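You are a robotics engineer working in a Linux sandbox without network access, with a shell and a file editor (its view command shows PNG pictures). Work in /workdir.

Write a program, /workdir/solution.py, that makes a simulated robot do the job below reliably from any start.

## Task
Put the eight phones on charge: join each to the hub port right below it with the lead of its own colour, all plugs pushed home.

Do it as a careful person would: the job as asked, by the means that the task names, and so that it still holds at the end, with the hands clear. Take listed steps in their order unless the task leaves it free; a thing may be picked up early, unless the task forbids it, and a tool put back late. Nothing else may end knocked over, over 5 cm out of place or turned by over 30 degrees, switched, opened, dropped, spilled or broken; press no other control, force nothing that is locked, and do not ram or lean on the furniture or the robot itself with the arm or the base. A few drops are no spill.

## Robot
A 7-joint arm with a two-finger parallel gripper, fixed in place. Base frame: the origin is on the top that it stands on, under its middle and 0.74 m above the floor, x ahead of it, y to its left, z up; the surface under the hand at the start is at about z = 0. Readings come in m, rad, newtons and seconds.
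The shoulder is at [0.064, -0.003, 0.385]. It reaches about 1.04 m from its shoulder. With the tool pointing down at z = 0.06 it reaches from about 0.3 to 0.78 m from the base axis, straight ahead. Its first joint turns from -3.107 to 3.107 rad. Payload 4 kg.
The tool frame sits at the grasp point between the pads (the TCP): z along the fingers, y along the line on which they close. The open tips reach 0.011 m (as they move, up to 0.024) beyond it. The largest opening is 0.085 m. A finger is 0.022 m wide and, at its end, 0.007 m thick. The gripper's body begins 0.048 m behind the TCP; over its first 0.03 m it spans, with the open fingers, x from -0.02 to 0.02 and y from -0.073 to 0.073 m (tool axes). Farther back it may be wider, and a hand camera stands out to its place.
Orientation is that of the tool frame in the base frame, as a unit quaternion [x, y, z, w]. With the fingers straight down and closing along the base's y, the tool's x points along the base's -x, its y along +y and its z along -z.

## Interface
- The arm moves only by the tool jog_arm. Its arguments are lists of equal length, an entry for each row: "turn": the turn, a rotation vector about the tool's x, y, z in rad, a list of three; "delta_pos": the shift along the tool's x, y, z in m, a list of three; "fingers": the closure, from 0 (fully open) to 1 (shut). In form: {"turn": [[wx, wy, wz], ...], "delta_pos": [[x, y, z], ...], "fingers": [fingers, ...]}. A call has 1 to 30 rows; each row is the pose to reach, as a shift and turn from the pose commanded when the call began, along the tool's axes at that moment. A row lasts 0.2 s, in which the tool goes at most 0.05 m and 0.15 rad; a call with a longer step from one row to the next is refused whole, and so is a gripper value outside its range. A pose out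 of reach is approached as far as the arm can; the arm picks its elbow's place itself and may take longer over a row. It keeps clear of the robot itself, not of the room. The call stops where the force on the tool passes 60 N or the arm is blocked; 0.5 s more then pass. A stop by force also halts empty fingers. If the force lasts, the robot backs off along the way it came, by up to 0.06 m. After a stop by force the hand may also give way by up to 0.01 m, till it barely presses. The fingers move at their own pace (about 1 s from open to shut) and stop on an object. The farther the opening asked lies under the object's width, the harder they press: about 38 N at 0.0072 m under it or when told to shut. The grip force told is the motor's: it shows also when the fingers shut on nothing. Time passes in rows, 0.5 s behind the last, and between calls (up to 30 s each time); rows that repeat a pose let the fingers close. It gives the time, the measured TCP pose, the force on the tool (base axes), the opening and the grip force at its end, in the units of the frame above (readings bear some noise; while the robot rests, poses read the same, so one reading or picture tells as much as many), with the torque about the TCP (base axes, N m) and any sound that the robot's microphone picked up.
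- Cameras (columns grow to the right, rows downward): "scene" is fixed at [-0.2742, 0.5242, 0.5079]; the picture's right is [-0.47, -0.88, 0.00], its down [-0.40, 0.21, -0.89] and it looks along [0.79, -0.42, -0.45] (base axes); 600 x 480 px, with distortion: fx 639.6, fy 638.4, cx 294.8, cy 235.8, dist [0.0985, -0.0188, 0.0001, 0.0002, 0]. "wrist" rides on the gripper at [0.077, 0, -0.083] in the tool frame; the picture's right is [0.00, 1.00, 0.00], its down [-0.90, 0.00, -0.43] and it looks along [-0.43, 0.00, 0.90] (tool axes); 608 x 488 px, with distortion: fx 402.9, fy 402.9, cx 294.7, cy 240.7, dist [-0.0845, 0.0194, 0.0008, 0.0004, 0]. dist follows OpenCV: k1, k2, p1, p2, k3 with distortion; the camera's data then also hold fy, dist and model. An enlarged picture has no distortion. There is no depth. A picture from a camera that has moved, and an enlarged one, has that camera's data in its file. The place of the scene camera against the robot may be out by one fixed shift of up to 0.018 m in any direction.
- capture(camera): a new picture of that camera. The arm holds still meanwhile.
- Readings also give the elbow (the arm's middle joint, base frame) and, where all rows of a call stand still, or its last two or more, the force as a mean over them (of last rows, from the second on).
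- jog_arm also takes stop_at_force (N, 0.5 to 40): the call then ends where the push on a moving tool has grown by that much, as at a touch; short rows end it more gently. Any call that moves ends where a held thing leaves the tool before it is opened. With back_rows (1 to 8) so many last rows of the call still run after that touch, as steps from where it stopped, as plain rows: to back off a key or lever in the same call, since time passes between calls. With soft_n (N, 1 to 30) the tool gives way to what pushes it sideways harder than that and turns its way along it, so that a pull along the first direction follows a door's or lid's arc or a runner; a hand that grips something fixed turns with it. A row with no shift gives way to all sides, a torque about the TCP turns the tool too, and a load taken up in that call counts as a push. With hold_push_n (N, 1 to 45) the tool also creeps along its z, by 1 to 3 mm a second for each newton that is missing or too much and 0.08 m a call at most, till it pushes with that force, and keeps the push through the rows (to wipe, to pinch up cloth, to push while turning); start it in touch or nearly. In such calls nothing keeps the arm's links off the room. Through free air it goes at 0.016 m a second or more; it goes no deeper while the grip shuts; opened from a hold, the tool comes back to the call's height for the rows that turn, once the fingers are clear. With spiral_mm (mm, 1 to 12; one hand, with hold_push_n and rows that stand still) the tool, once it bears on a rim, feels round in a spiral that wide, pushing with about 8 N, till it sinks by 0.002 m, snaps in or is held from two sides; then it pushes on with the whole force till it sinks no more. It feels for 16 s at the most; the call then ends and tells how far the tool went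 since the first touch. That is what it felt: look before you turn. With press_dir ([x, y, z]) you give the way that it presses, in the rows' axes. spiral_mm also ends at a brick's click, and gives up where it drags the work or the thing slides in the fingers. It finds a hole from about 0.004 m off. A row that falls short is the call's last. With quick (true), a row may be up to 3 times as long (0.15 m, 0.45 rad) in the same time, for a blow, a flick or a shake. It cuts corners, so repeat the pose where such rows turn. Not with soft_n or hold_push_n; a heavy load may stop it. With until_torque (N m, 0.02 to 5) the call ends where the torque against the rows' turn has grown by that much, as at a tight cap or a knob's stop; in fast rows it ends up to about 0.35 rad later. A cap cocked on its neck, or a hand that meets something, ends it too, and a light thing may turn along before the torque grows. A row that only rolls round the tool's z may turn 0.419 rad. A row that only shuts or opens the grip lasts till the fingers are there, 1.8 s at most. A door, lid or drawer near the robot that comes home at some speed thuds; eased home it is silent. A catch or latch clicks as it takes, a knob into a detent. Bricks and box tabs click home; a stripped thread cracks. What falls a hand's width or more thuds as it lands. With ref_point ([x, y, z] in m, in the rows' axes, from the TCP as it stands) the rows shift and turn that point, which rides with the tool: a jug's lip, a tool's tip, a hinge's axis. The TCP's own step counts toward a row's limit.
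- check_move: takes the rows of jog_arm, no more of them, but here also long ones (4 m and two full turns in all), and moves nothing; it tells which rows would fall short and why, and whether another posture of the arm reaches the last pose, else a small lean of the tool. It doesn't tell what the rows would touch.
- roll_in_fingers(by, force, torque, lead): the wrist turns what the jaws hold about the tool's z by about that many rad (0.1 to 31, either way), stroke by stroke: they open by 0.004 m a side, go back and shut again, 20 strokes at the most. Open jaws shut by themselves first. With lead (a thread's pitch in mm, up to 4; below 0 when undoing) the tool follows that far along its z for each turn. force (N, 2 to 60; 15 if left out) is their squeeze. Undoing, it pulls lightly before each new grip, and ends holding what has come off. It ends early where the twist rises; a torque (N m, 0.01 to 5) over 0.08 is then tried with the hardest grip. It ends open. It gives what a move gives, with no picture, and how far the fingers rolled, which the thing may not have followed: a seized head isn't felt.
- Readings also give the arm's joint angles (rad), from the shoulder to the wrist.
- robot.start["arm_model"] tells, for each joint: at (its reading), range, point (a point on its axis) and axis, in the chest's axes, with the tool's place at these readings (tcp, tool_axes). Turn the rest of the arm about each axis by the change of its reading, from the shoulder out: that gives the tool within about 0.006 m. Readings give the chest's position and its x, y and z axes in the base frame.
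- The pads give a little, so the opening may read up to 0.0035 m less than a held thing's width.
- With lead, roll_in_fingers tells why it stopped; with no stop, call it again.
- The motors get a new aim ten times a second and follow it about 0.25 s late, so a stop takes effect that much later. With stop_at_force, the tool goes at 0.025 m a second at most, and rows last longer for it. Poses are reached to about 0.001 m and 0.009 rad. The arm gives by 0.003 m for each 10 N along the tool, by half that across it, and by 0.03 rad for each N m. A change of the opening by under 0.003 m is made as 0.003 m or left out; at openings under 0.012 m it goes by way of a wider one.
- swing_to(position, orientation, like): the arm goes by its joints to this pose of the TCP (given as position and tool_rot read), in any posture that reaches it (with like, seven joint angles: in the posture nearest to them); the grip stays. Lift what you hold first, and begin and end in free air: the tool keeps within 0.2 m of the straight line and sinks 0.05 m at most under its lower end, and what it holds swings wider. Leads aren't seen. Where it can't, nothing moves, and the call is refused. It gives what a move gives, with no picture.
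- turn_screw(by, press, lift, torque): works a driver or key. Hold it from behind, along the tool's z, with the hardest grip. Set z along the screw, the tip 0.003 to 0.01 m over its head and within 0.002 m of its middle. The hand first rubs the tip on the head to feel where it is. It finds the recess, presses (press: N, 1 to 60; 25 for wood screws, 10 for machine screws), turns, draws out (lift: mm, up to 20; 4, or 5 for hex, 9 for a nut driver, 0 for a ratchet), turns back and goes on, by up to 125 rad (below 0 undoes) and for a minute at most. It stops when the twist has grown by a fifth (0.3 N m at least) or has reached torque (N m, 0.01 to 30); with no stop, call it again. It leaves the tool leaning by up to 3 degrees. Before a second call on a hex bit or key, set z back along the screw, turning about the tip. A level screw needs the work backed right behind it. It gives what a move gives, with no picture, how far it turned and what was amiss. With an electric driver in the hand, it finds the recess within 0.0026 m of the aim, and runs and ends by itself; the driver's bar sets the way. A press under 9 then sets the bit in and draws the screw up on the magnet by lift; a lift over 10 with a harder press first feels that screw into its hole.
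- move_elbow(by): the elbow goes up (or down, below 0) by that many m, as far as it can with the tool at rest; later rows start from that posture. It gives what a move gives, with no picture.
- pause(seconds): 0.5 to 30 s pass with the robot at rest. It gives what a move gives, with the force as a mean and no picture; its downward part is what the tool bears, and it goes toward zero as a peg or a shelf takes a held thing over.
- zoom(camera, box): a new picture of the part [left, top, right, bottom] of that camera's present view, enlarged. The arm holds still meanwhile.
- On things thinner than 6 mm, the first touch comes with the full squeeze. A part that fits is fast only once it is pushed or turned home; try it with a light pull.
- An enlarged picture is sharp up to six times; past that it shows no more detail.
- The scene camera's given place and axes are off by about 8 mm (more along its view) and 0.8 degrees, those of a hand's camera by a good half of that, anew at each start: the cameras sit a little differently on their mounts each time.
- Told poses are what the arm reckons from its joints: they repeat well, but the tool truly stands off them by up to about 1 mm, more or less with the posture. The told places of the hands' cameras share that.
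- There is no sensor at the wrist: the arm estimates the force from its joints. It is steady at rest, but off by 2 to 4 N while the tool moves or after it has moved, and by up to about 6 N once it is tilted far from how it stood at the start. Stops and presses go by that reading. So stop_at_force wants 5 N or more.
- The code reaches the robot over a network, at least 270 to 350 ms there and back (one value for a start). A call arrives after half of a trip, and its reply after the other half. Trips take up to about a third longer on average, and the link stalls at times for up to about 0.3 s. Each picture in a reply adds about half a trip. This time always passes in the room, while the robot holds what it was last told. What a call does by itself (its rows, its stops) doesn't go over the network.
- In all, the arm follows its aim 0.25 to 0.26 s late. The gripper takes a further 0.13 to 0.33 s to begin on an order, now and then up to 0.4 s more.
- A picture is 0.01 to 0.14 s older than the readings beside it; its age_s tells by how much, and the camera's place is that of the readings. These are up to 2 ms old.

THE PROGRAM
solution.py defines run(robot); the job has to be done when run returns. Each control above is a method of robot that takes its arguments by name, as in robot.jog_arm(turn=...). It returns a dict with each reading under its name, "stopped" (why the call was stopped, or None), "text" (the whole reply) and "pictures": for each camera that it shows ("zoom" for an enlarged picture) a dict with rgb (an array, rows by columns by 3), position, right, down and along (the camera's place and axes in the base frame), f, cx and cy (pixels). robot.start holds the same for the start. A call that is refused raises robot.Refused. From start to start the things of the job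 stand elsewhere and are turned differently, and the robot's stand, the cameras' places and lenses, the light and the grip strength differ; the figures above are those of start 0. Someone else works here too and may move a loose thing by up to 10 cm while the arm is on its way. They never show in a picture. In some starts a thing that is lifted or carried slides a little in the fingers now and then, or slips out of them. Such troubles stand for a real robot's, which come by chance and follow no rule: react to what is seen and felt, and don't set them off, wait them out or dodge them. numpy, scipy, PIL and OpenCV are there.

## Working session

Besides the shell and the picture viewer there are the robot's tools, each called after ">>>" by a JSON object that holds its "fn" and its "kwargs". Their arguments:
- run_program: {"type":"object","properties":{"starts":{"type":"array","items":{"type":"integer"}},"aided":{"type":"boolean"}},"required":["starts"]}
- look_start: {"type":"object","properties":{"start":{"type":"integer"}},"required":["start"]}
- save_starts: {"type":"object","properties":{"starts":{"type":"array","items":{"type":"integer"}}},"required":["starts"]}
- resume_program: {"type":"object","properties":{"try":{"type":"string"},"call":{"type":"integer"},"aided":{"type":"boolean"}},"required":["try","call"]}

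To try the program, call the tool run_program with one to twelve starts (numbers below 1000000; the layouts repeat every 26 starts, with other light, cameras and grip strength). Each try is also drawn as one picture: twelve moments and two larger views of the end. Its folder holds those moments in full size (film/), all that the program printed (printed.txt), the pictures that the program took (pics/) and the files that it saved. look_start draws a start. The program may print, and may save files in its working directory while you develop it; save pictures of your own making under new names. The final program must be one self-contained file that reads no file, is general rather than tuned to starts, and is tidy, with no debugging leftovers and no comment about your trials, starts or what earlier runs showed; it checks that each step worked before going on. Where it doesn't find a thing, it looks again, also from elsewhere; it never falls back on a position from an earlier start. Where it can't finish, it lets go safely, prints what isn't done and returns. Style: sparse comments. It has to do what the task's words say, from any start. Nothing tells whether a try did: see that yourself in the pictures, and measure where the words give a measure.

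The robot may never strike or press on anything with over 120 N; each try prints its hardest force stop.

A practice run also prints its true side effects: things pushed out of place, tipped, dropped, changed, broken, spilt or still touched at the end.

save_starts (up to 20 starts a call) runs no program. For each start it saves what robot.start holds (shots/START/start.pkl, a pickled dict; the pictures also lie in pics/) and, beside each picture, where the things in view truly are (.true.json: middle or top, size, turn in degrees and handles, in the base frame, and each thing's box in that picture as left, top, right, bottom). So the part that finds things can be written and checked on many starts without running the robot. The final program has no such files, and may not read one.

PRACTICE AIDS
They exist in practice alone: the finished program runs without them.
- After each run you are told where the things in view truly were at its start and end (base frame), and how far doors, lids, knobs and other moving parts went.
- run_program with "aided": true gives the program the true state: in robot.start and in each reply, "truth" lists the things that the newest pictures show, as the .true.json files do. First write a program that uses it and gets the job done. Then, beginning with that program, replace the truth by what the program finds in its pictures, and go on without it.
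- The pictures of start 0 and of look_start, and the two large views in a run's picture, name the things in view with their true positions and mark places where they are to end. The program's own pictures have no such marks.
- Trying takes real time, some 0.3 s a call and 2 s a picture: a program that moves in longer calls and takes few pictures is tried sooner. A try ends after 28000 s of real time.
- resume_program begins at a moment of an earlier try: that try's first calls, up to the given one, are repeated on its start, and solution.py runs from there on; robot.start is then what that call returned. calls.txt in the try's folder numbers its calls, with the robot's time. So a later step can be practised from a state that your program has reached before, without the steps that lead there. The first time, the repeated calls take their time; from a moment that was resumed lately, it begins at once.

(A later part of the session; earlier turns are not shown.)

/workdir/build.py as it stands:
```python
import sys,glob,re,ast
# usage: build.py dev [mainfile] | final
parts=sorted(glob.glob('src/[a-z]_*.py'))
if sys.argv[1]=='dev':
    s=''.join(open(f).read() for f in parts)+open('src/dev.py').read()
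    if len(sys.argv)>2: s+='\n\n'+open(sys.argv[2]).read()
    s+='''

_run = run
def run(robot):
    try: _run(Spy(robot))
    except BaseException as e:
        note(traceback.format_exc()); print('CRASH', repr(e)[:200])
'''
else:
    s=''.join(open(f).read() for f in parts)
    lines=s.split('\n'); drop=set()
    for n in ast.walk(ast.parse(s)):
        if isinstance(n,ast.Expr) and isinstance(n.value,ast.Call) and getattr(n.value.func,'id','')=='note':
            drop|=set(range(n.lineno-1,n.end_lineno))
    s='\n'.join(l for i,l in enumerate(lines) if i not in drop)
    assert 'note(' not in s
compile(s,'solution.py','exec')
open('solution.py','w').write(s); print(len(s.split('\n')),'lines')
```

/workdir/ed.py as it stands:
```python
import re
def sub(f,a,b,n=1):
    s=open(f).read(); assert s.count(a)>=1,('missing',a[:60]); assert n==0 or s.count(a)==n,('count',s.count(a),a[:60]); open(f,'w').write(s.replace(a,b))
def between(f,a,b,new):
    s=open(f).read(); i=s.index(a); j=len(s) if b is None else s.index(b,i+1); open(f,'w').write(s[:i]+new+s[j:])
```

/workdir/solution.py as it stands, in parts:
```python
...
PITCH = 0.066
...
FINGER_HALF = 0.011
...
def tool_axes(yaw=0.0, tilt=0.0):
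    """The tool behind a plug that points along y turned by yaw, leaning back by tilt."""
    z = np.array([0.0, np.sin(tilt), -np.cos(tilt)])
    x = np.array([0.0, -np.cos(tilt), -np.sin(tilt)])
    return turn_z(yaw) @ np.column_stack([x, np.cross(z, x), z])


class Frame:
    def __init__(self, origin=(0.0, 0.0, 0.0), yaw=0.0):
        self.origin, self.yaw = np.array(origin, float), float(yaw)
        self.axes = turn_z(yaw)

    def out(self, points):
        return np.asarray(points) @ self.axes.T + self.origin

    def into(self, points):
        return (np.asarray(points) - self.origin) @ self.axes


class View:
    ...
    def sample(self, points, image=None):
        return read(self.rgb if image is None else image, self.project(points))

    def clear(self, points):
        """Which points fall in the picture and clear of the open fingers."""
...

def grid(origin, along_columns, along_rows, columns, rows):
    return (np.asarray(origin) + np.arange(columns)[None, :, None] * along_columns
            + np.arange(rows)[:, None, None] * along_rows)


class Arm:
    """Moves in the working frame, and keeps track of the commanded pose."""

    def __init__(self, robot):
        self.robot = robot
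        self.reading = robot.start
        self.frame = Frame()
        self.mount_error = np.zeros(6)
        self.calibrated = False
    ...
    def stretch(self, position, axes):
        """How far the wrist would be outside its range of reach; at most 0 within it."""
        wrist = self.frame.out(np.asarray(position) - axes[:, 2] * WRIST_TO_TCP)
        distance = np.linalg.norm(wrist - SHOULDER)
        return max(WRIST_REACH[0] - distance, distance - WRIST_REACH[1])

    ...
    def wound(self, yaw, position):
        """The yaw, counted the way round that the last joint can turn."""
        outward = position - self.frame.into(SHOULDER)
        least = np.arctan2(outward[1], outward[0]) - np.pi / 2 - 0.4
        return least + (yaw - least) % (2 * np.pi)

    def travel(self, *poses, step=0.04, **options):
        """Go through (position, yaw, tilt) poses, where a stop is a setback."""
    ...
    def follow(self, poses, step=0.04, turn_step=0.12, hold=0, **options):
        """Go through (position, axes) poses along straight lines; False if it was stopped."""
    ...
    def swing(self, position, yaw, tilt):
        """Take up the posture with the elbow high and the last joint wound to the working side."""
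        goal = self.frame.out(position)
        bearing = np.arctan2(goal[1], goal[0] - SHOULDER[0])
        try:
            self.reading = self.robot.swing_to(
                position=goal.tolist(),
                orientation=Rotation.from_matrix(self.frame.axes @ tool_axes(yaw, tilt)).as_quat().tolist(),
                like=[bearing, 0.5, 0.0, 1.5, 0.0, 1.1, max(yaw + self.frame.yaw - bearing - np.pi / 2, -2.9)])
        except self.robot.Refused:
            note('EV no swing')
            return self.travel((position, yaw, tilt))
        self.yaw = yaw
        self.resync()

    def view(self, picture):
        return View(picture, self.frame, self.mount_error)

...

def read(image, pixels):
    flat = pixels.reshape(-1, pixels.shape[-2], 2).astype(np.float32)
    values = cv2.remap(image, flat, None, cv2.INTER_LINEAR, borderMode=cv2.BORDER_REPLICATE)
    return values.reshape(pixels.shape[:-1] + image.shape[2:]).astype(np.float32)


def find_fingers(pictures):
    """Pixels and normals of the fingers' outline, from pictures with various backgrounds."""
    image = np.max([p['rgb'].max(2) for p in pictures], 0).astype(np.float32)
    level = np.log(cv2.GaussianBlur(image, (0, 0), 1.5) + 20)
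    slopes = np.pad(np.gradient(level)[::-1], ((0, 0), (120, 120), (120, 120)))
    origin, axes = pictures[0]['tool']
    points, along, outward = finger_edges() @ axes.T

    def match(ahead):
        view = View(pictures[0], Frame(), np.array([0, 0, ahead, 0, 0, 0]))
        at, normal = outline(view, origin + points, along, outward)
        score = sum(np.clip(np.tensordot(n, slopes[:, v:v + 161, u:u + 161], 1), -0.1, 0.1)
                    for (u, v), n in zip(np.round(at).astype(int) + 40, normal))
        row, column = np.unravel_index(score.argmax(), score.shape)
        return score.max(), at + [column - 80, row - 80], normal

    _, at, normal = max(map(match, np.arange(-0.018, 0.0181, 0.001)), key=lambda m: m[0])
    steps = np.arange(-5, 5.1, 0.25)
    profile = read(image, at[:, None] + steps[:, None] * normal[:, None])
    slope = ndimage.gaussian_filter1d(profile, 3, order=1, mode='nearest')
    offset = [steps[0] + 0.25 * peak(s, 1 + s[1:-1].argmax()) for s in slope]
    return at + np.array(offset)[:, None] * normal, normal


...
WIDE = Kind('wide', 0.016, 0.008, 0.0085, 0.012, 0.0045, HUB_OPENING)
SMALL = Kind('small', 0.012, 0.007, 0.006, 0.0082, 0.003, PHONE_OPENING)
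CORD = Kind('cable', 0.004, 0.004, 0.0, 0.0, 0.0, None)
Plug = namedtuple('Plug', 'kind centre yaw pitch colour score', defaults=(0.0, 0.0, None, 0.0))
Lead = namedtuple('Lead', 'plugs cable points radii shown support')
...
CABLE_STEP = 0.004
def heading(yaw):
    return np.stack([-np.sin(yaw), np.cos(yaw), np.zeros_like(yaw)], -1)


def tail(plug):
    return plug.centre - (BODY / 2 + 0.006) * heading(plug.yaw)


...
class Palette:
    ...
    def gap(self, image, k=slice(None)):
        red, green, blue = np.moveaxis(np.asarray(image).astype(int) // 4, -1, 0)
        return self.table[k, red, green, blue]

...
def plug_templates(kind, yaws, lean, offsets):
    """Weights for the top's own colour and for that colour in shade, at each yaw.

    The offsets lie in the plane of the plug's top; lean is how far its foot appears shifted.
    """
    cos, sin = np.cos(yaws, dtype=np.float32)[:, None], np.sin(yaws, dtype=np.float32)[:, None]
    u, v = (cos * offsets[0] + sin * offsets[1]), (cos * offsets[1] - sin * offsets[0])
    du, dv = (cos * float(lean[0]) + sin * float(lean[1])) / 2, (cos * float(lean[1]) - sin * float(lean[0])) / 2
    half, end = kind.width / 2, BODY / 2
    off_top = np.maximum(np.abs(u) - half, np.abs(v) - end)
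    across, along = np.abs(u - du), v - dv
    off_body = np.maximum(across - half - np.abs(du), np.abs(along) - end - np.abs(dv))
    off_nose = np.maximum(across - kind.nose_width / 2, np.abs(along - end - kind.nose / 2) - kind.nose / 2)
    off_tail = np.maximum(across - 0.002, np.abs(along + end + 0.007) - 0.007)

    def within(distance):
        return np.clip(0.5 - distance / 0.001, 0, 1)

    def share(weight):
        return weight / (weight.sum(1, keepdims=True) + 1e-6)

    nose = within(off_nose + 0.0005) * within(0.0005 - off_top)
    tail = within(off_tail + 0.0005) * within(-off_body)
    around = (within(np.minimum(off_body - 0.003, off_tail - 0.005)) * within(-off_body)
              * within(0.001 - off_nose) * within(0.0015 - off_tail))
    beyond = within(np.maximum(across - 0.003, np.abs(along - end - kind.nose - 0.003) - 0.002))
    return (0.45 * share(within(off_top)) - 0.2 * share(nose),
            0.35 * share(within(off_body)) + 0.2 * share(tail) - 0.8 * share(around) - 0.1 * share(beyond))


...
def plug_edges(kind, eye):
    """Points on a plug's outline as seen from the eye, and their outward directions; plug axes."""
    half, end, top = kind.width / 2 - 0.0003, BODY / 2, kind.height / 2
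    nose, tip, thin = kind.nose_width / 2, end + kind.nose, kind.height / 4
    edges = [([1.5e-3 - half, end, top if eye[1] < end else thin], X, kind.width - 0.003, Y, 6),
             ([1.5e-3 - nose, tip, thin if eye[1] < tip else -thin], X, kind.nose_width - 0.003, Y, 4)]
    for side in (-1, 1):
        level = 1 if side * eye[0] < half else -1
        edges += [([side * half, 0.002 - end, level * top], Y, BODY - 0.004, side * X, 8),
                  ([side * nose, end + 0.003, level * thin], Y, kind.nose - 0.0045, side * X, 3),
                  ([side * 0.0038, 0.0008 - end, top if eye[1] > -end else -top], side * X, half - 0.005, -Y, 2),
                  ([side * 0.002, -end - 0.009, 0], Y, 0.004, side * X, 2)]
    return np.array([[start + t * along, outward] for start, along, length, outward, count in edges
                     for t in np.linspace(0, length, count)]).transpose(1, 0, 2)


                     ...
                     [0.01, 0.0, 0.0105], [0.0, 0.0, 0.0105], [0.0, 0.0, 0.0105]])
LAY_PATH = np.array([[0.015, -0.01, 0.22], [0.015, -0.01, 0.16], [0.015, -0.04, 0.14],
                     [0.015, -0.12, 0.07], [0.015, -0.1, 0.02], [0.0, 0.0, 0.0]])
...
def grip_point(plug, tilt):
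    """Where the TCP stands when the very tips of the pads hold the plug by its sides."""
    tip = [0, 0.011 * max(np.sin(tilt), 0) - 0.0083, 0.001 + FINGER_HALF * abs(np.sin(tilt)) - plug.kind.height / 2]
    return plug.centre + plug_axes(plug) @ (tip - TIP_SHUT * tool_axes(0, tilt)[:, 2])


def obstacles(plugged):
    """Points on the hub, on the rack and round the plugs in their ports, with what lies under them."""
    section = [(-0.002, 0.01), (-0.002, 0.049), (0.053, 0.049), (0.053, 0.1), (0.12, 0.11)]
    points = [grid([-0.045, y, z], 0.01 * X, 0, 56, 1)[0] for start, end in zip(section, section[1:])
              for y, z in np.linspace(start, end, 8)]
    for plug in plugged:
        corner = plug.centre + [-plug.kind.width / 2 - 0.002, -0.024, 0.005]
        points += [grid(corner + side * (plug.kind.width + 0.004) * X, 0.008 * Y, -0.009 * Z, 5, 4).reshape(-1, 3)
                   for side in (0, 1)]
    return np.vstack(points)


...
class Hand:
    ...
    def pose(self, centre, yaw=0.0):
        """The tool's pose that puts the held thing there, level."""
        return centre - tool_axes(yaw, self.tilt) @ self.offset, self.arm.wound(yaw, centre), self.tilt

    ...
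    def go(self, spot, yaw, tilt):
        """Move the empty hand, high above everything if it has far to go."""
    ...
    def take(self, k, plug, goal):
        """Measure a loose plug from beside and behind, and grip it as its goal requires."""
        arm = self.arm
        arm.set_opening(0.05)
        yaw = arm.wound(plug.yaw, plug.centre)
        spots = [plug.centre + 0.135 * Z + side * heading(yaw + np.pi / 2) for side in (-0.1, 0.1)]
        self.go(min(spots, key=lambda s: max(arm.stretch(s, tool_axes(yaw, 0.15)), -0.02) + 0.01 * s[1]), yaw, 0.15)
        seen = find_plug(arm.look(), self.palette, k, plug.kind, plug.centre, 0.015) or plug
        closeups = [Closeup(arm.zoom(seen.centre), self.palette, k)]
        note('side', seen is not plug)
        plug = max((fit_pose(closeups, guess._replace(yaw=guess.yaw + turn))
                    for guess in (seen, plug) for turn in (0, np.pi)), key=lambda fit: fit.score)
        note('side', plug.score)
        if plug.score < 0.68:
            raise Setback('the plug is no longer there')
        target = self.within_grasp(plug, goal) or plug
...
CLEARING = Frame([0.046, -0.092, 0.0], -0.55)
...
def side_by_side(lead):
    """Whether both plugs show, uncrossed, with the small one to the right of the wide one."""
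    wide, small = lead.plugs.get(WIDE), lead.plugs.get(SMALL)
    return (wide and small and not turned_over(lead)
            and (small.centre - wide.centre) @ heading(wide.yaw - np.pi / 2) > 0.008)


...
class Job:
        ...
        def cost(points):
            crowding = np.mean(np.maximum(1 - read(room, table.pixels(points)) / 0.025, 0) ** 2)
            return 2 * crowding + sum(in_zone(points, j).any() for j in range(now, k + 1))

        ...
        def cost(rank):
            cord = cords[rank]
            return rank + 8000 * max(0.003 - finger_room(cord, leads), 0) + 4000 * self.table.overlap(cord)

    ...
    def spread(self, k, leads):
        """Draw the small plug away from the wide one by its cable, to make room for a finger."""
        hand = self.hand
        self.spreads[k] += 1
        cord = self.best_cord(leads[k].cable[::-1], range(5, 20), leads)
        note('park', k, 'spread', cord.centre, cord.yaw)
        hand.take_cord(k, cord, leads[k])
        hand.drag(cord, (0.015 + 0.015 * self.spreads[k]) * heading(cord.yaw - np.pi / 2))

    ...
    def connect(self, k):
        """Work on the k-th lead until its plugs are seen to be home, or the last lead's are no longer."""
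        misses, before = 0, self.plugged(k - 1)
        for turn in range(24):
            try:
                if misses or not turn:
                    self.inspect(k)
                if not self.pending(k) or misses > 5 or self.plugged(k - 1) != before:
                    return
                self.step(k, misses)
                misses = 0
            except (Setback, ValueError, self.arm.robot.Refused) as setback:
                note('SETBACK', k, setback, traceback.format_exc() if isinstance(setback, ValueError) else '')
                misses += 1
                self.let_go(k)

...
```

View /workdir/v/m.jpg

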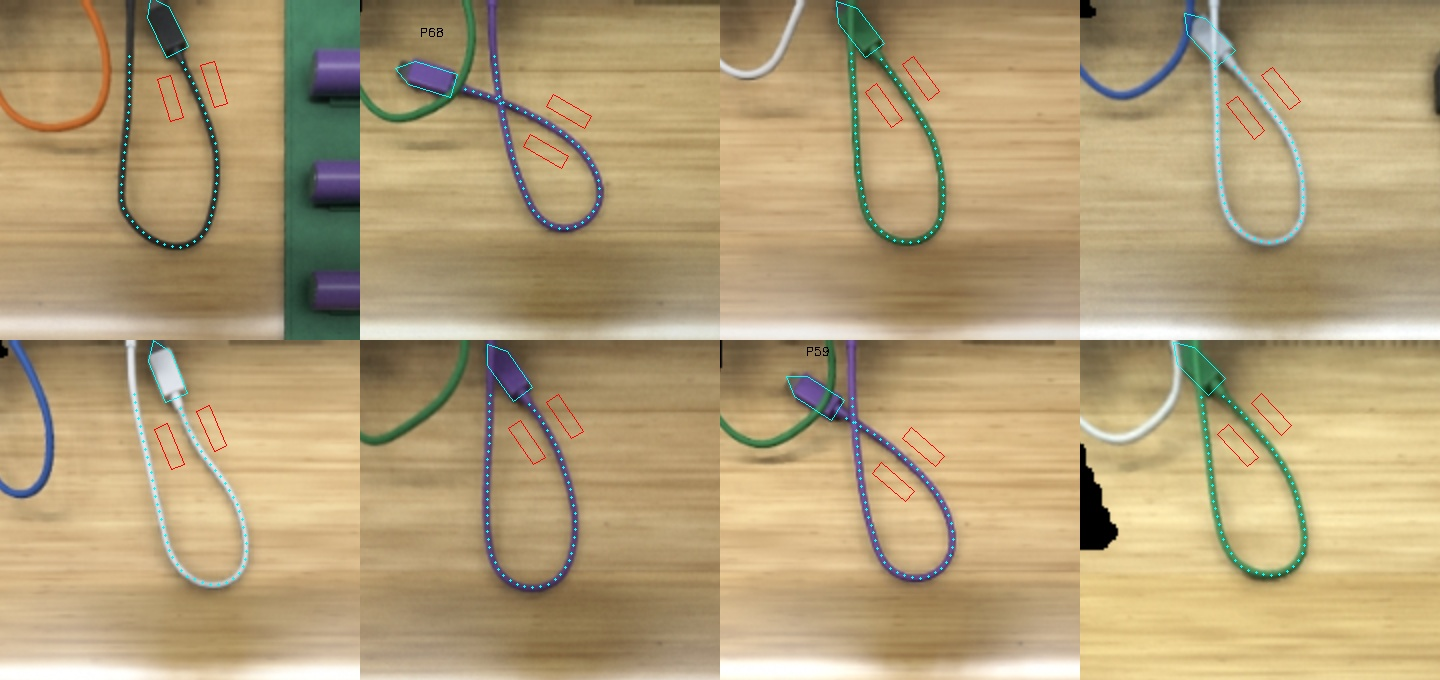

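>>> {"fn": "run_program", "kwargs": {"starts": [311,0,272,303], "aided": true}}

```text
start 311: the program ran to its end; ended at 1950 s after 1184 calls; force stops 0; side effects: none; picture: runs/043_start311/film.png
truly, at the start (base frame, m): red charging lead middle [0.339, 0.163, 0.004]; wide red plug middle [0.344, 0.234, 0.004], turned -18.0 degrees; small red plug middle [0.376, 0.224, 0.004], turned -17.0 degrees; yellow charging lead middle [0.561, 0.207, 0.002]; wide yellow plug middle [0.547, 0.279, 0.004], turned -2.0 degrees; small yellow plug middle [0.581, 0.276, 0.004], turned -2.0 degrees; blue charging lead middle [0.296, 0.187, 0.003]; wide blue plug middle [0.261, 0.251, 0.004], turned 17.0 degrees; small blue plug middle [0.293, 0.257, 0.004], turned 15.0 degrees; white charging lead middle [0.388, 0.251, 0.002]; wide white plug middle [0.339, 0.307, 0.004], turned 7.0 degrees; small white plug middle [0.373, 0.31, 0.004], turned 7.0 degrees; green charging lead middle [0.709, 0.238, 0.002]; wide green plug middle [0.688, 0.307, 0.004], turned 4.0 degrees; small green plug middle [0.722, 0.308, 0.004], turned 4.0 degrees; purple charging lead middle [0.769, 0.115, 0.002]
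truly, at the end (base frame, m): red charging lead middle [0.32, 0.32, 0.046]; wide red plug middle [0.297, 0.342, 0.032], turned 0.0 degrees; small red plug middle [0.297, 0.395, 0.079], turned 0.0 degrees; yellow charging lead middle [0.386, 0.324, 0.044]; wide yellow plug middle [0.363, 0.342, 0.032], turned 0.0 degrees; small yellow plug middle [0.363, 0.395, 0.079], turned 0.0 degrees; blue charging lead middle [0.448, 0.31, 0.051]; wide blue plug middle [0.429, 0.342, 0.032], turned 0.0 degrees; small blue plug middle [0.429, 0.395, 0.079], turned 0.0 degrees; white charging lead middle [0.524, 0.327, 0.048]; wide white plug middle [0.495, 0.342, 0.032], turned 0.0 degrees; small white plug middle [0.494, 0.395, 0.079], turned 0.0 degrees; green charging lead middle [0.589, 0.332, 0.052]; wide green plug middle [0.561, 0.342, 0.032], turned 0.0 degrees; small green plug middle [0.561, 0.395, 0.079], turned 0.0 degrees; purple charging lead middle [0.65, 0.325, 0.042]
All phones are on charge.

start 0: the program ran to its end; ended at 1783 s after 1046 calls; force stops 0; side effects: none; picture: runs/043_start0/film.png
truly, at the start (base frame, m): red charging lead middle [0.296, 0.216, 0.002]; wide red plug middle [0.287, 0.287, 0.004], turned -6.0 degrees; small red plug middle [0.321, 0.282, 0.004], turned -6.0 degrees; yellow charging lead middle [0.517, 0.221, 0.002]; wide yellow plug middle [0.5, 0.291, 0.004], turned 0.0 degrees; small yellow plug middle [0.534, 0.29, 0.004], turned 0.0 degrees; blue charging lead middle [0.253, 0.135, 0.002]; wide blue plug middle [0.225, 0.202, 0.004], turned 9.0 degrees; small blue plug middle [0.259, 0.206, 0.004], turned 9.0 degrees; white charging lead middle [0.376, 0.222, 0.002]; wide white plug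 middle [0.359, 0.292, 0.004], turned 0.0 degrees; small white plug middle [0.393, 0.291, 0.004], turned 0.0 degrees; green charging lead middle [0.621, 0.154, 0.003]; wide green plug middle [0.639, 0.225, 0.004], turned -28.0 degrees; small green plug middle [0.668, 0.207, 0.004], turned -28.0 degrees; purple charging lead middle [0.675, 0.236, 0.002]
truly, at the end (base frame, m): red charging lead middle [0.269, 0.32, 0.046]; wide red plug middle [0.247, 0.342, 0.032], turned 0.0 degrees; small red plug middle [0.247, 0.395, 0.079], turned 0.0 degrees; yellow charging lead middle [0.338, 0.316, 0.042]; wide yellow plug middle [0.313, 0.342, 0.032], turned 0.0 degrees; small yellow plug middle [0.314, 0.395, 0.079], turned 0.0 degrees; blue charging lead middle [0.401, 0.321, 0.043]; wide blue plug middle [0.379, 0.342, 0.032], turned 0.0 degrees; small blue plug middle [0.38, 0.395, 0.079], turned 0.0 degrees; white charging lead middle [0.468, 0.322, 0.041]; wide white plug middle [0.445, 0.342, 0.032], turned 0.0 degrees; small white plug middle [0.445, 0.395, 0.079], turned 0.0 degrees; green charging lead middle [0.532, 0.319, 0.045]; wide green plug middle [0.511, 0.342, 0.032], turned 0.0 degrees; small green plug middle [0.51, 0.395, 0.079], turned 0.0 degrees; purple charging lead middle [0.6, 0.323, 0.043]
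All phones are on charge.

start 272: the program ran to its end; ended at 1911 s after 1134 calls; force stops 0; side effects: none; picture: runs/043_start272/film.png
truly, at the start (base frame, m): red charging lead middle [0.36, 0.151, 0.002]; wide red plug middle [0.341, 0.22, 0.004], turned 2.0 degrees; small red plug middle [0.375, 0.22, 0.004], turned 2.0 degrees; yellow charging lead middle [0.551, 0.177, 0.002]; wide yellow plug middle [0.546, 0.25, 0.004], turned -10.0 degrees; small yellow plug middle [0.579, 0.243, 0.004], turned -10.0 degrees; blue charging lead middle [0.263, 0.136, 0.002]; wide blue plug middle [0.268, 0.208, 0.004], turned -18.0 degrees; small blue plug middle [0.3, 0.196, 0.004], turned -18.0 degrees; white charging lead middle [0.404, 0.234, 0.002]; wide white plug middle [0.361, 0.293, 0.004], turned 23.0 degrees; small white plug middle [0.393, 0.305, 0.004], turned 23.0 degrees; green charging lead middle [0.696, 0.237, 0.002]; wide green plug middle [0.682, 0.308, 0.004], turned -2.0 degrees; small green plug middle [0.716, 0.305, 0.004], turned -2.0 degrees; purple charging lead middle [0.758, 0.216, 0.002]
truly, at the end (base frame, m): red charging lead middle [0.318, 0.319, 0.046]; wide red plug middle [0.297, 0.342, 0.032], turned 0.0 degrees; small red plug middle [0.297, 0.395, 0.079], turned 0.0 degrees; yellow charging lead middle [0.386, 0.324, 0.043]; wide yellow plug middle [0.363, 0.342, 0.032], turned 0.0 degrees; small yellow plug middle [0.364, 0.395, 0.079], turned 0.0 degrees; blue charging lead middle [0.455, 0.327, 0.045]; wide blue plug middle [0.429, 0.342, 0.032], turned 0.0 degrees; small blue plug middle [0.428, 0.395, 0.079], turned 0.0 degrees; white charging lead middle [0.518, 0.316, 0.041];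 wide white plug middle [0.495, 0.342, 0.032], turned 0.0 degrees; small white plug middle [0.495, 0.395, 0.079], turned 0.0 degrees; green charging lead middle [0.582, 0.317, 0.043]; wide green plug middle [0.561, 0.342, 0.032], turned 0.0 degrees; small green plug middle [0.561, 0.395, 0.079], turned 0.0 degrees; purple charging lead middle [0.652, 0.324, 0.046]
All phones are on charge.

start 303: the program ran to its end; ended at 1934 s after 1171 calls; force stops 0; side effects: none; picture: runs/043_start303/film.png
truly, at the start (base frame, m): red charging lead middle [0.342, 0.189, 0.002]; wide red plug middle [0.331, 0.261, 0.004], turned -4.0 degrees; small red plug middle [0.365, 0.257, 0.004], turned -4.0 degrees; yellow charging lead middle [0.575, 0.165, 0.002]; wide yellow plug middle [0.544, 0.231, 0.004], turned 12.0 degrees; small yellow plug middle [0.577, 0.237, 0.004], turned 12.0 degrees; blue charging lead middle [0.265, 0.242, 0.002]; wide blue plug middle [0.25, 0.313, 0.004], turned -2.0 degrees; small blue plug middle [0.284, 0.311, 0.004], turned -2.0 degrees; white charging lead middle [0.449, 0.143, 0.002]; wide white plug middle [0.422, 0.21, 0.004], turned 9.0 degrees; small white plug middle [0.455, 0.214, 0.004], turned 9.0 degrees; green charging lead middle [0.701, 0.135, 0.002]; wide green plug middle [0.675, 0.203, 0.004], turned 7.0 degrees; small green plug middle [0.709, 0.206, 0.004], turned 7.0 degrees; purple charging lead middle [0.745, 0.237, 0.002]
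truly, at the end (base frame, m): red charging lead middle [0.319, 0.322, 0.046]; wide red plug middle [0.297, 0.342, 0.032], turned 0.0 degrees; small red plug middle [0.297, 0.395, 0.079], turned 0.0 degrees; yellow charging lead middle [0.386, 0.324, 0.043]; wide yellow plug middle [0.363, 0.342, 0.032], turned 0.0 degrees; small yellow plug middle [0.363, 0.395, 0.079], turned 0.0 degrees; blue charging lead middle [0.451, 0.323, 0.045]; wide blue plug middle [0.429, 0.342, 0.032], turned 0.0 degrees; small blue plug middle [0.429, 0.395, 0.079], turned 0.0 degrees; white charging lead middle [0.519, 0.325, 0.042]; wide white plug middle [0.495, 0.342, 0.032], turned 0.0 degrees; small white plug middle [0.495, 0.395, 0.079], turned 0.0 degrees; green charging lead middle [0.585, 0.328, 0.046]; wide green plug middle [0.561, 0.342, 0.032], turned 0.0 degrees; small green plug middle [0.56, 0.395, 0.079], turned 0.0 degrees; purple charging lead middle [0.65, 0.323, 0.042]
All phones are on charge.
```

```bash
cd /workdir; for s in 311 0 272 303; do echo == $s; awk '/=== port/{printf "\n k%s ",$4} /EV cannot/{gsub(/[][(),]|array/," "); printf "C(%.0f,%.0f,%.0f) ",$4*1000,$5*1000,$7*57.3} /EV draw/{printf "D%s ",$4} /EV unplug/{printf "U "} /heard: pop/{printf "%s ",($0~/pop, pop/)?"PP":"P"} / park /{printf "%s%s ",substr($4,1,1),$3} /close . small/{gsub(/[][]/," "); printf "S(%.0f,%.0f,%s) ",$5*1000,$6*1000,$9} /SETBACK/{printf "<%s> ",substr($0,1,50)} /EV (regrip|press)/{printf "%s ",$3}' runs/043_start$s/log.txt; echo; done; cat x31.py | head -30
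```

```text
== 311

 k0 l2 C(43,-92,-7) D2 S(44,-90,-26) 
 k1 d3 d6 C(67,-48,-22) U P S(74,-60,-32) 
 k2 C(73,-90,-35) D2 S(54,-91,-36) 
 k3 C(85,-42,-45) U P C(75,-35,-36) U P l3 S(62,-33,-13) 
 k4 d7 C(-24,-28,61) D8 S(47,-93,-41) 
 k5 C(50,-33,-10) U P S(72,-90,-44) 
 k6 l7 C(81,-74,-45) D2 S(64,-94,-53) 
 k7 l7 l7 regrip C(63,-69,-16) U P C(63,-73,-15) U P l7 regrip C(6,-34,49) U P S(63,-72,-16) <[1121|308] SETBACK 7 a finger has landed on someth> S(54,-87,-36) 
== 0

 k0 d2 C(80,-75,-45) D2 S(62,-96,-54) 
 k1 d3 d6 C(69,-52,-26) U P S(75,-61,-32) 
 k2 C(81,-78,-47) D2 S(59,-93,-47) 
 k3 C(77,-65,-37) U P C(74,-61,-33) U P l3 S(65,-72,-25) 
 k4 l7 d4 C(76,-66,-37) D2 S(60,-90,-47) 
 k5 C(84,-89,-53) U P S(73,-60,-31) 
 k6 C(76,-67,-39) D2 S(61,-93,-49) 
 k7 C(61,-100,-30) U P C(62,-87,-18) U P l7 S(37,-55,12) 
== 272

 k0 l2 d3 C(82,-85,-52) D2 S(63,-96,-54) 
 k1 d6 C(61,-42,-17) U P S(74,-60,-33) 
 k2 C(67,-89,-38) D2 S(53,-90,-39) 
 k3 s3 l6 s3 C(79,-76,-41) U P C(76,-70,-36) U P l3 S(62,-60,-17) 
 k4 d7 C(84,-76,-47) D2 S(58,-94,-45) 
 k5 C(81,-94,-52) U P S(69,-58,-31) 
 k6 l6 l6 C(66,-59,-18) D2 S(58,-86,-39) 
 k7 C(58,-88,-37) U P C(61,-77,-28) U P l7 S(54,-55,-21) 
== 303

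 k0 d2 C(82,-83,-52) D2 S(62,-95,-54) 
 k1 d3 d6 C(71,-54,-29) U P S(76,-63,-34) 
 k2 C(82,-79,-49) D2 S(62,-95,-53) 
 k3 d7 C(81,-78,-48) U P C(75,-61,-33) U P l3 S(61,-62,-19) 
 k4 C(17,-18,22) D2 S(61,-97,-56) <[607|172] SETBACK 4 stopped in row 8: the held thi> S(74,-90,-51) 
 k5 C(82,-76,-45) U P S(71,-54,-27) 
 k6 C(73,-54,-32) D2 S(61,-88,-47) 
 k7 s7 C(60,-82,-33) U P C(61,-77,-26) U P l7 S(19,-39,17) <[1054|299] SETBACK 7 the plug did not go in > press regrip C(29,-16,-158) U P S(61,-72,-28) 
def run(robot):
    arm = Arm(robot)
    survey(arm)
    arm.set_opening(0)
    data = []
    for k, tilt in ((0, 0.15), (3, 0.15), (5, 0.15), (7, 0.15), (7, 0.45)):
        p = Plug(WIDE, np.array([k * PITCH + 0.02, -0.0085, 0.032]))
        g = grip_point(p, tilt)
        arm.travel((np.append(arm.aim[:2], 0.15), 0.0, tilt))
        arm.travel((g - 0.02 * Y + 0.1 * Z, 0.0, tilt), (g - 0.01 * Y, 0.0, tilt))
        arm.travel((g - 0.005 * Y, 0.0, tilt), hold=2)
        arm.travel((g - 0.005 * Y, 0.0, tilt), hold=2)
        for d in ([0, -4, 0], [0, 0, 0], [0, 4, 0], [0, 8, 0], [0, 12, 0], [-2, 12, 0], [-4, 12, 0], [-6, 12, 0], [-4, 12, 1.5], [-4, 12, -1.5], [-2, 6, 0], [0, 0, 0], [0, -5, 0]):
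            arm.move(g + np.array(d) / 1000, step=0.003, hold=3, loaded=True)
            rot = Rotation.from_matrix(arm.axes @ arm.aim_axes.T).as_rotvec()
            data.append((k, tilt, d, arm.frame.out(arm.aim), arm.frame.axes @ arm.aim_axes, {a: b for a, b in arm.reading.items() if a != 'pictures'}))
            note(k, tilt, d, (arm.position - arm.aim) * 1000, rot * 1000, arm.force)
        arm.move(g - 0.02 * Y)
    pickle.dump((robot.start['arm_model'], data), open('comp.pkl', 'wb'))
```

```bash
cd /workdir && cp -r src keep/src043 && python3 build.py final && cp solution.py keep/v043.py && (python3 -m pyflakes solution.py 2>&1 | head; python3 -m pycodestyle --version 2>&1 | head -1); cat > chk.py <<'E'
import ast,re,collections
s=open('solution.py').read(); t=ast.parse(s)
words=collections.Counter(re.findall(r'\w+',s))
defs=[n.name for n in ast.walk(t) if isinstance(n,(ast.FunctionDef,ast.ClassDef))]+[x.id for n in t.body if isinstance(n,ast.Assign) for y in n.targets for x in ast.walk(y) if isinstance(x,ast.Name)]
print('unused defs',[d for d in defs if words[d]<2])
for f in ast.walk(t):
    if isinstance(f,ast.FunctionDef):
        st={n.id for n in ast.walk(f) if isinstance(n,ast.Name) and isinstance(n.ctx,ast.Store)}|{a.arg for a in f.args.args+f.args.kwonlyargs}|{h.name for h in ast.walk(f) if isinstance(h,ast.ExceptHandler) and h.name}
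        ld={n.id for n in ast.walk(f) if isinstance(n,ast.Name) and isinstance(n.ctx,ast.Load)}
        if st-ld-{'_','self'}: print(f.name,st-ld-{'_','self'})
at=collections.defaultdict(set)
for n in ast.walk(t):
    if isinstance(n,ast.Attribute): at[n.attr].add(type(n.ctx).__name__)
print('attrs never read',[a for a,c in at.items() if 'Load' not in c])
L=[len(l) for l in s.split('\n')]; print('lines',len(L),'max',max(L),{w:sum(l>w for l in L) for w in (100,110,115,120)})
print([l for l in s.split('\n') if '#' in l])
E
python3 chk.py
```

```text
1575 lines
python3.13: No module named pyflakes
python3.13: No module named pycodestyle
unused defs ['run']
connect {'setback'}
attrs never read []
lines 1575 max 122 {100: 91, 110: 28, 115: 9, 120: 1}
['# Finding the rack, and calibrating the camera on its ports and on the fingers', '# Finding plugs and cables', '# Measuring a plug in enlarged pictures', '# Taking, laying down and plugging in', '        # Pads that turn a plug as they close also squeeze it forward.', "            # The last lead's loop may hang over the port: brush it aside.", '# The job']
```

```bash
cd /workdir && awk 'length>110{print FNR": "$0}' solution.py
```

```text
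194:             path += [(state[:3], tool_axes(*state[3:])) for state in np.linspace(last, goal, int(count) + 2)[1:]]
258:                 like=[bearing, 0.5, 0.0, 1.5, 0.0, 1.1, max(yaw + self.frame.yaw - bearing - np.pi / 2, -2.9)])
484:         colours.append(np.median([view.sample(points) for view in near if view.clear(points).all()][:3], (0, 1)))
593:         return self.gap(colour) + 0.5 * np.maximum(1.2 * np.linalg.norm(self.colours, axis=1) - np.linalg.norm(colour), 0)
610:     du, dv = (cos * float(lean[0]) + sin * float(lean[1])) / 2, (cos * float(lean[1]) - sin * float(lean[0])) / 2
675:                   ([side * 0.0038, 0.0008 - end, top if eye[1] > -end else -top], side * X, half - 0.005, -Y, 2),
791:         fingers = plug.centre + np.outer([-1, 1], (plug.kind.width / 2 + 0.011) * heading(plug.yaw + np.pi / 2))
800:         paths = (tail(first) + np.outer(np.linspace(-0.002, 0.002, 5), heading(first.yaw + np.pi / 2)))[:, None]
804:             return sum(np.clip(np.linalg.norm(points - tail(other), axis=-1) - left, 0, 0.03) for other in others)
826:         return Lead({plug.kind: plug for plug in plugs}, cable, points[:, :2], radii, np.minimum(shown, 1), support)
926:     return None if gaping or score.max() < (0.62 if seated.kind is WIDE else 0.53) else -shifts[score.argmax(), 1]
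947:     tip = [0, 0.011 * max(np.sin(tilt), 0) - 0.0083, 0.001 + FINGER_HALF * abs(np.sin(tilt)) - plug.kind.height / 2]
958:         points += [grid(corner + side * (plug.kind.width + 0.004) * X, 0.008 * Y, -0.009 * Z, 5, 4).reshape(-1, 3)
1034:         self.go(min(spots, key=lambda s: max(arm.stretch(s, tool_axes(yaw, 0.15)), -0.02) + 0.01 * s[1]), yaw, 0.15)
1074:         point, attitude = grip_point(plug, tilt) + shift, (arm.wound(plug.yaw, plug.centre), tilt - plug.pitch)
1114:             back = np.array([arm.aim[0], min(arm.aim[1] - 0.015, there[1] + 0.03), max(arm.aim[2], there[2] - 0.01)])
1115:             arm.follow([(back, arm.aim_axes), (there, tool_axes(yaw, tilt))], step=0.01, stop_at_force=20, loaded=True)
1144:                         self.pose([0.8 * x + 0.2 * front[0], y, front[2]], plug.yaw / 2), self.pose(front), step=0.015)
1210:             sweep = home - nose * Y + [[0, -0.03, 0], [0.028, -0.03, 0], [0.028, -0.004, 0], [-0.006, -0.004, 0]]
1230:     [(x, y, 0.19) for y, way in ((-0.4, -1), (-0.27, 1), (-0.14, -1)) for x in (0.02, 0.17, 0.32, 0.47)[::way]],
1329:             doubtful = [k for k in doubtful if k not in leads or len(leads[k].plugs) < 2 or leads[k].support < 0.15]
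1346:         trails = side_by_side(lead) and not self.unplugs[k] and max(abs(np.mean(yaws)), *np.abs(yaws) - 0.5) < 0.8
1356:                 options.append((cost(spot.out(splayed)) + 0.3 + 0.01 * yaw + 0.02 * abs(bend[0] - 0.25), spot, False))
1403:         hand.obstacles = np.vstack([others, obstacles([self.seats[k, WIDE if plug.kind is SMALL else SMALL]])])
1439:         for offset, yaw in (([-0.02, -0.04, 0.16], 0.0), ([0.02, -0.12, 0.17], 0.2), ([-0.06, -0.02, 0.15], -0.3),
1459:         lead = lead._replace(shown=lead.shown * (np.linalg.norm(lead.points - plug.centre[:2], axis=1) < 0.08))
1462:             goal = Plug(CORD, CLEARING.out([0, -0.017 - index * CABLE_STEP, 0.002]) + k * PITCH * X, CLEARING.yaw)
1487:         """Pull a plug out again, after those of the next lead. The first time, a lead is laid anew at once."""
```

```bash
cd /workdir && python3 - <<'E'
from ed import *
a,b,c,d,e=['src/'+n+'.py' for n in 'a_base b_bench c_leads d_hand e_job'.split()]
sub(a,"""            path += [(state[:3], tool_axes(*state[3:])) for state in np.linspace(last, goal, int(count) + 2)[1:]]
""","""            states = np.linspace(last, goal, int(count) + 2)[1:]
            path += [(state[:3], tool_axes(*state[3:])) for state in states]
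""")
sub(a,"""        try:
            self.reading = self.robot.swing_to(
                position=goal.tolist(),
                orientation=Rotation.from_matrix(self.frame.axes @ tool_axes(yaw, tilt)).as_quat().tolist(),
                like=[bearing, 0.5, 0.0, 1.5, 0.0, 1.1, max(yaw + self.frame.yaw - bearing - np.pi / 2, -2.9)])
""","""        roll = max(yaw + self.frame.yaw - bearing - np.pi / 2, -2.9)
        orientation = Rotation.from_matrix(self.frame.axes @ tool_axes(yaw, tilt)).as_quat()
        try:
            self.reading = self.robot.swing_to(position=goal.tolist(), orientation=orientation.tolist(),
                                               like=[bearing, 0.5, 0.0, 1.5, 0.0, 1.1, roll])
""")
s=open(b).read(); i=s.index('def read(image'); j=s.index('def find_fingers'); rd=s[i:j]; open(b,'w').write(s[:i]+s[j:])
s=open(a).read(); i=s.index('def grid('); j=s.index('class Arm:'); gr=s[i:j]; s=s[:i]+s[j:]
open(a,'w').write(s.replace('class Frame:',gr+rd+'class Frame:'))
sub(b,"""        colours.append(np.median([view.sample(points) for view in near if view.clear(points).all()][:3], (0, 1)))
""","""        samples = [view.sample(points) for view in near if view.clear(points).all()]
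        colours.append(np.median(samples[:3], (0, 1)))
""")
sub(c,"""        return self.gap(colour) + 0.5 * np.maximum(1.2 * np.linalg.norm(self.colours, axis=1) - np.linalg.norm(colour), 0)
""","""        too_dark = 1.2 * np.linalg.norm(self.colours, axis=1) - np.linalg.norm(colour)
        return self.gap(colour) + 0.5 * np.maximum(too_dark, 0)
""")
sub(c,"""    du, dv = (cos * float(lean[0]) + sin * float(lean[1])) / 2, (cos * float(lean[1]) - sin * float(lean[0])) / 2
""","""    lean = lean.astype(np.float32) / 2
    du, dv = (cos * lean[0] + sin * lean[1]), (cos * lean[1] - sin * lean[0])
""")
sub(c,"    tail = within(off_tail + 0.0005)","    boot = within(off_tail + 0.0005)")
sub(c,"0.2 * share(tail)","0.2 * share(boot)")
sub(c,"""    edges = [([1.5e-3 - half, end, top if eye[1] < end else thin], X, kind.width - 0.003, Y, 6),
             ([1.5e-3 - nose, tip,""","""    rear = top if eye[1] > -end else -top
    edges = [([0.0015 - half, end, top if eye[1] < end else thin], X, kind.width - 0.003, Y, 6),
             ([0.0015 - nose, tip,""")
sub(c,"0.0008 - end, top if eye[1] > -end else -top]","0.0008 - end, rear]")
sub(c,"""        fingers = plug.centre + np.outer([-1, 1], (plug.kind.width / 2 + 0.011) * heading(plug.yaw + np.pi / 2))
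""","""        fingers = plug.centre + np.outer([-1, 1], (plug.kind.width / 2 + 0.011) * leftward(plug.yaw))
""")
sub(c,"np.linspace(-0.002, 0.002, 5), heading(first.yaw + np.pi / 2))","np.linspace(-0.002, 0.002, 5), leftward(first.yaw))")
sub(c,"def tail(plug):","""def leftward(yaw):
    return heading(yaw + np.pi / 2)


def tail(plug):""")
sub(c,"""            return sum(np.clip(np.linalg.norm(points - tail(other), axis=-1) - left, 0, 0.03) for other in others)
""","""            return sum(np.clip(np.linalg.norm(points - tail(other), axis=-1) - left, 0, 0.03)
                       for other in others)
""")
sub(c,"""        return Lead({plug.kind: plug for plug in plugs}, cable, points[:, :2], radii, np.minimum(shown, 1), support)
""","""        plugs = {plug.kind: plug for plug in plugs}
        return Lead(plugs, cable, points[:, :2], radii, np.minimum(shown, 1), support)
""")
sub(c,"""    return None if gaping or score.max() < (0.62 if seated.kind is WIDE else 0.53) else -shifts[score.argmax(), 1]
""","""    if gaping or score.max() < (0.62 if seated.kind is WIDE else 0.53):
        return None
    return -shifts[score.argmax(), 1]
""")
sub(d,"""    tip = [0, 0.011 * max(np.sin(tilt), 0) - 0.0083, 0.001 + FINGER_HALF * abs(np.sin(tilt)) - plug.kind.height / 2]
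""","""    rise = FINGER_HALF * np.sin(tilt)
    tip = [0, max(rise, 0) - 0.0083, 0.001 + abs(rise) - plug.kind.height / 2]
""")
sub(d,"""        corner = plug.centre + [-plug.kind.width / 2 - 0.002, -0.024, 0.005]
        points += [grid(corner + side * (plug.kind.width + 0.004) * X, 0.008 * Y, -0.009 * Z, 5, 4).reshape(-1, 3)
                   for side in (0, 1)]
""","""        for side in (-1, 1):
            corner = plug.centre + [side * (plug.kind.width / 2 + 0.002), -0.024, 0.005]
            points.append(grid(corner, 0.008 * Y, -0.009 * Z, 5, 4).reshape(-1, 3))
""")
sub(d,"""        spots = [plug.centre + 0.135 * Z + side * heading(yaw + np.pi / 2) for side in (-0.1, 0.1)]
        self.go(min(spots, key=lambda s: max(arm.stretch(s, tool_axes(yaw, 0.15)), -0.02) + 0.01 * s[1]), yaw, 0.15)
""","""        beside = min((plug.centre + 0.135 * Z + side * leftward(yaw) for side in (-0.1, 0.1)),
                     key=lambda spot: max(arm.stretch(spot, tool_axes(yaw, 0.15)), -0.02) + 0.01 * spot[1])
        self.go(beside, yaw, 0.15)
""")
sub(d,"""        point, attitude = grip_point(plug, tilt) + shift, (arm.wound(plug.yaw, plug.centre), tilt - plug.pitch)
""","""        point = grip_point(plug, tilt) + shift
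        attitude = arm.wound(plug.yaw, plug.centre), tilt - plug.pitch
""")
sub(d,"""            back = np.array([arm.aim[0], min(arm.aim[1] - 0.015, there[1] + 0.03), max(arm.aim[2], there[2] - 0.01)])
            arm.follow([(back, arm.aim_axes), (there, tool_axes(yaw, tilt))], step=0.01, stop_at_force=20, loaded=True)
""","""            x, y, z = arm.aim
            back = np.array([x, min(y - 0.015, there[1] + 0.03), max(z, there[2] - 0.01)])
            arm.follow([(back, arm.aim_axes), (there, tool_axes(yaw, tilt))],
                       step=0.01, stop_at_force=20, loaded=True)
""")
sub(d,"""plug.yaw / 2), self.pose(front), step=0.015)
""","""plug.yaw / 2),
                        self.pose(front), step=0.015)
""")
sub(d,"""            sweep = home - nose * Y + [[0, -0.03, 0], [0.028, -0.03, 0], [0.028, -0.004, 0], [-0.006, -0.004, 0]]
            arm.travel(*[(point, 0.0, self.tilt) for point in sweep], step=0.008)
""","""            arm.travel(*[(point, 0.0, self.tilt) for point in home - nose * Y + BRUSH_PATH], step=0.008)
""")
sub(d,"LAY_PATH =","BRUSH_PATH = np.array([[0.0, -0.03, 0.0], [0.028, -0.03, 0.0], [0.028, -0.004, 0.0], [-0.006, -0.004, 0.0]])\nLAY_PATH =")
sub(e,"""    [(x, y, 0.19) for y, way in ((-0.4, -1), (-0.27, 1), (-0.14, -1)) for x in (0.02, 0.17, 0.32, 0.47)[::way]],
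""","""    [(x, y, 0.19) for y, way in ((-0.4, -1), (-0.27, 1), (-0.14, -1))
     for x in (0.02, 0.17, 0.32, 0.47)[::way]],
""")
sub(e,"""            doubtful = [k for k in doubtful if k not in leads or len""","""            doubtful = [k for k in doubtful
                        if k not in leads or len""")
sub(e,"""        trails = side_by_side(lead) and not self.unplugs[k] and max(abs(np.mean(yaws)), *np.abs(yaws) - 0.5) < 0.8
""","""        trails = (side_by_side(lead) and not self.unplugs[k]
                  and abs(np.mean(yaws)) < 0.8 and np.abs(yaws).max() < 1.3)
""")
sub(e,"""                options.append((cost(spot.out(splayed)) + 0.3 + 0.01 * yaw + 0.02 * abs(bend[0] - 0.25), spot, False))
""","""                effort = 0.3 + 0.01 * yaw + 0.02 * abs(bend[0] - 0.25)
                options.append((cost(spot.out(splayed)) + effort, spot, False))
""")
sub(e,"""        hand.obstacles = np.vstack([others, obstacles([self.seats[k, WIDE if plug.kind is SMALL else SMALL]])])
""","""        mate = self.seats[k, WIDE if plug.kind is SMALL else SMALL]
        hand.obstacles = np.vstack([others, obstacles([mate])])
""")
sub(e,"""([0.02, -0.12, 0.17], 0.2), ([-0.06, -0.02, 0.15], -0.3),
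                            ([0.06""","""([0.02, -0.12, 0.17], 0.2),
                            ([-0.06, -0.02, 0.15], -0.3), ([0.06""")
sub(e,"""        lead = lead._replace(shown=lead.shown * (np.linalg.norm(lead.points - plug.centre[:2], axis=1) < 0.08))
""","""        on_table = np.linalg.norm(lead.points - plug.centre[:2], axis=1) < 0.08
        lead = lead._replace(shown=lead.shown * on_table)
""")
sub(e,"""            goal = Plug(CORD, CLEARING.out([0, -0.017 - index * CABLE_STEP, 0.002]) + k * PITCH * X, CLEARING.yaw)
""","""            place = CLEARING.out([0, -0.017 - index * CABLE_STEP, 0.002]) + k * PITCH * X
            goal = Plug(CORD, place, CLEARING.yaw)
""")
sub(e,"Pull a plug out again, after those of the next lead. The first time, a lead is laid anew at once.","Pull a plug out again, after those of the next lead; the first time, lay the lead anew at once.")
sub(e,"heading(wide.yaw - np.pi / 2) > 0.008","leftward(wide.yaw) < -0.008")
sub(e,"(0.015 + 0.015 * self.spreads[k]) * heading(cord.yaw - np.pi / 2)","-0.015 * (1 + self.spreads[k]) * leftward(cord.yaw)")
sub(e,"""                misses += 1
""","""                print(f'Setback at port {k + 1}: {setback}')
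                misses += 1
""")
E
python3 build.py final && python3 chk.py && awk 'length>110{print FNR": "$0}' solution.py; head -c 900 runs/043_start303/calls.txt; grep -c "heard\|left the" runs/043_start303/calls.txt; ls runs/043_start303 | grep -v "^p[0-9]\|^map"; du -sh runs; df -h . | tail -1; python3 build.py dev; python3 t29.py
```

```text
1602 lines
unused defs ['run']
attrs never read []
lines 1602 max 110 {100: 69, 110: 0, 115: 0, 120: 0}
['# Finding the rack, and calibrating the camera on its ports and on the fingers', '# Finding plugs and cables', '# Measuring a plug in enlarged pictures', '# Taking, laying down and plugging in', '        # Pads that turn a plug as they close also squeeze it forward.', "            # The last lead's loop may hang over the port: brush it aside.", '# The job']
1 13.6 s swing_to
2 14.0 s capture
3 18.2 s jog_arm
4 18.6 s capture
5 23.6 s jog_arm
6 23.9 s capture
7 25.4 s jog_arm
8 25.8 s capture
9 28.3 s jog_arm
10 28.7 s capture
11 31.3 s jog_arm
12 31.6 s capture
13 33.5 s jog_arm
14 33.8 s capture
15 36.6 s jog_arm
16 37.0 s capture
17 39.5 s jog_arm
18 39.9 s capture
19 41.6 s jog_arm
20 42.0 s capture
21 44.9 s jog_arm
22 45.3 s capture
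23 46.9 s jog_arm
24 47.3 s capture
25 51.2 s swing_to
26 53.0 s jog_arm
27 53.4 s capture
28 55.6 s jog_arm
29 56.0 s capture
30 58.0 s jog_arm
31 58.4 s capture
32 60.5 s jog_arm
33 60.9 s capture
34 62.7 s jog_arm
35 63.1 s capture
36 70.4 s jog_arm
37 73.2 s jog_arm
38 73.5 s capture
39 75.5 s jog_arm
40 77.2 s jog_arm
41 79.5 s jog_arm
42 84.1 s jog_arm
43 85.4 s jog_arm
44 87.5 s jog_arm
45 89.6 s jog_arm
46 91.2 s jog_arm
47 98.1 s swing_to
48 99.7 s jog_arm
49 100.1 s capture
50 102.1 s jog_arm
51 10
calls.txt
film
film.png
log.txt
pics
printed.txt
solution.py
17G	runs
/dev/vda        252G   19G   63G  23% /
1687 lines
runs/034_start208 2 [ 0.024 -0.039  0.002] 0.30269908169871973 -0.15000000000000002 0.1499999999999999
runs/034_start211 11 [ 0.0226 -0.0621  0.002 ] 1.0495452670735883 0.0 0.1499999999999999
runs/034_start230 3 [ 0.0172 -0.0403  0.002 ] 0.6370038305145465 0.0 0.1499999999999999
runs/035_start262 4 [ 0.0172 -0.0461  0.002 ] 0.6853981633974428 0.0 0.1499999999999999
runs/036_start231 2 [ 0.0225 -0.0424  0.002 ] 0.4136561541296512 0.0 0.1499999999999999
runs/037_start292 2 [ 0.019  -0.0391  0.002 ] 0.5989823732985852 0.0 0.1499999999999999
runs/037_start308 8 [ 0.019  -0.0578  0.002 ] 0.8646921901799154 0.0 0.1499999999999999
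runs/042_start272 4 [ 0.0126 -0.04    0.002 ] 0.7503981633974421 0.0 0.1499999999999999
```

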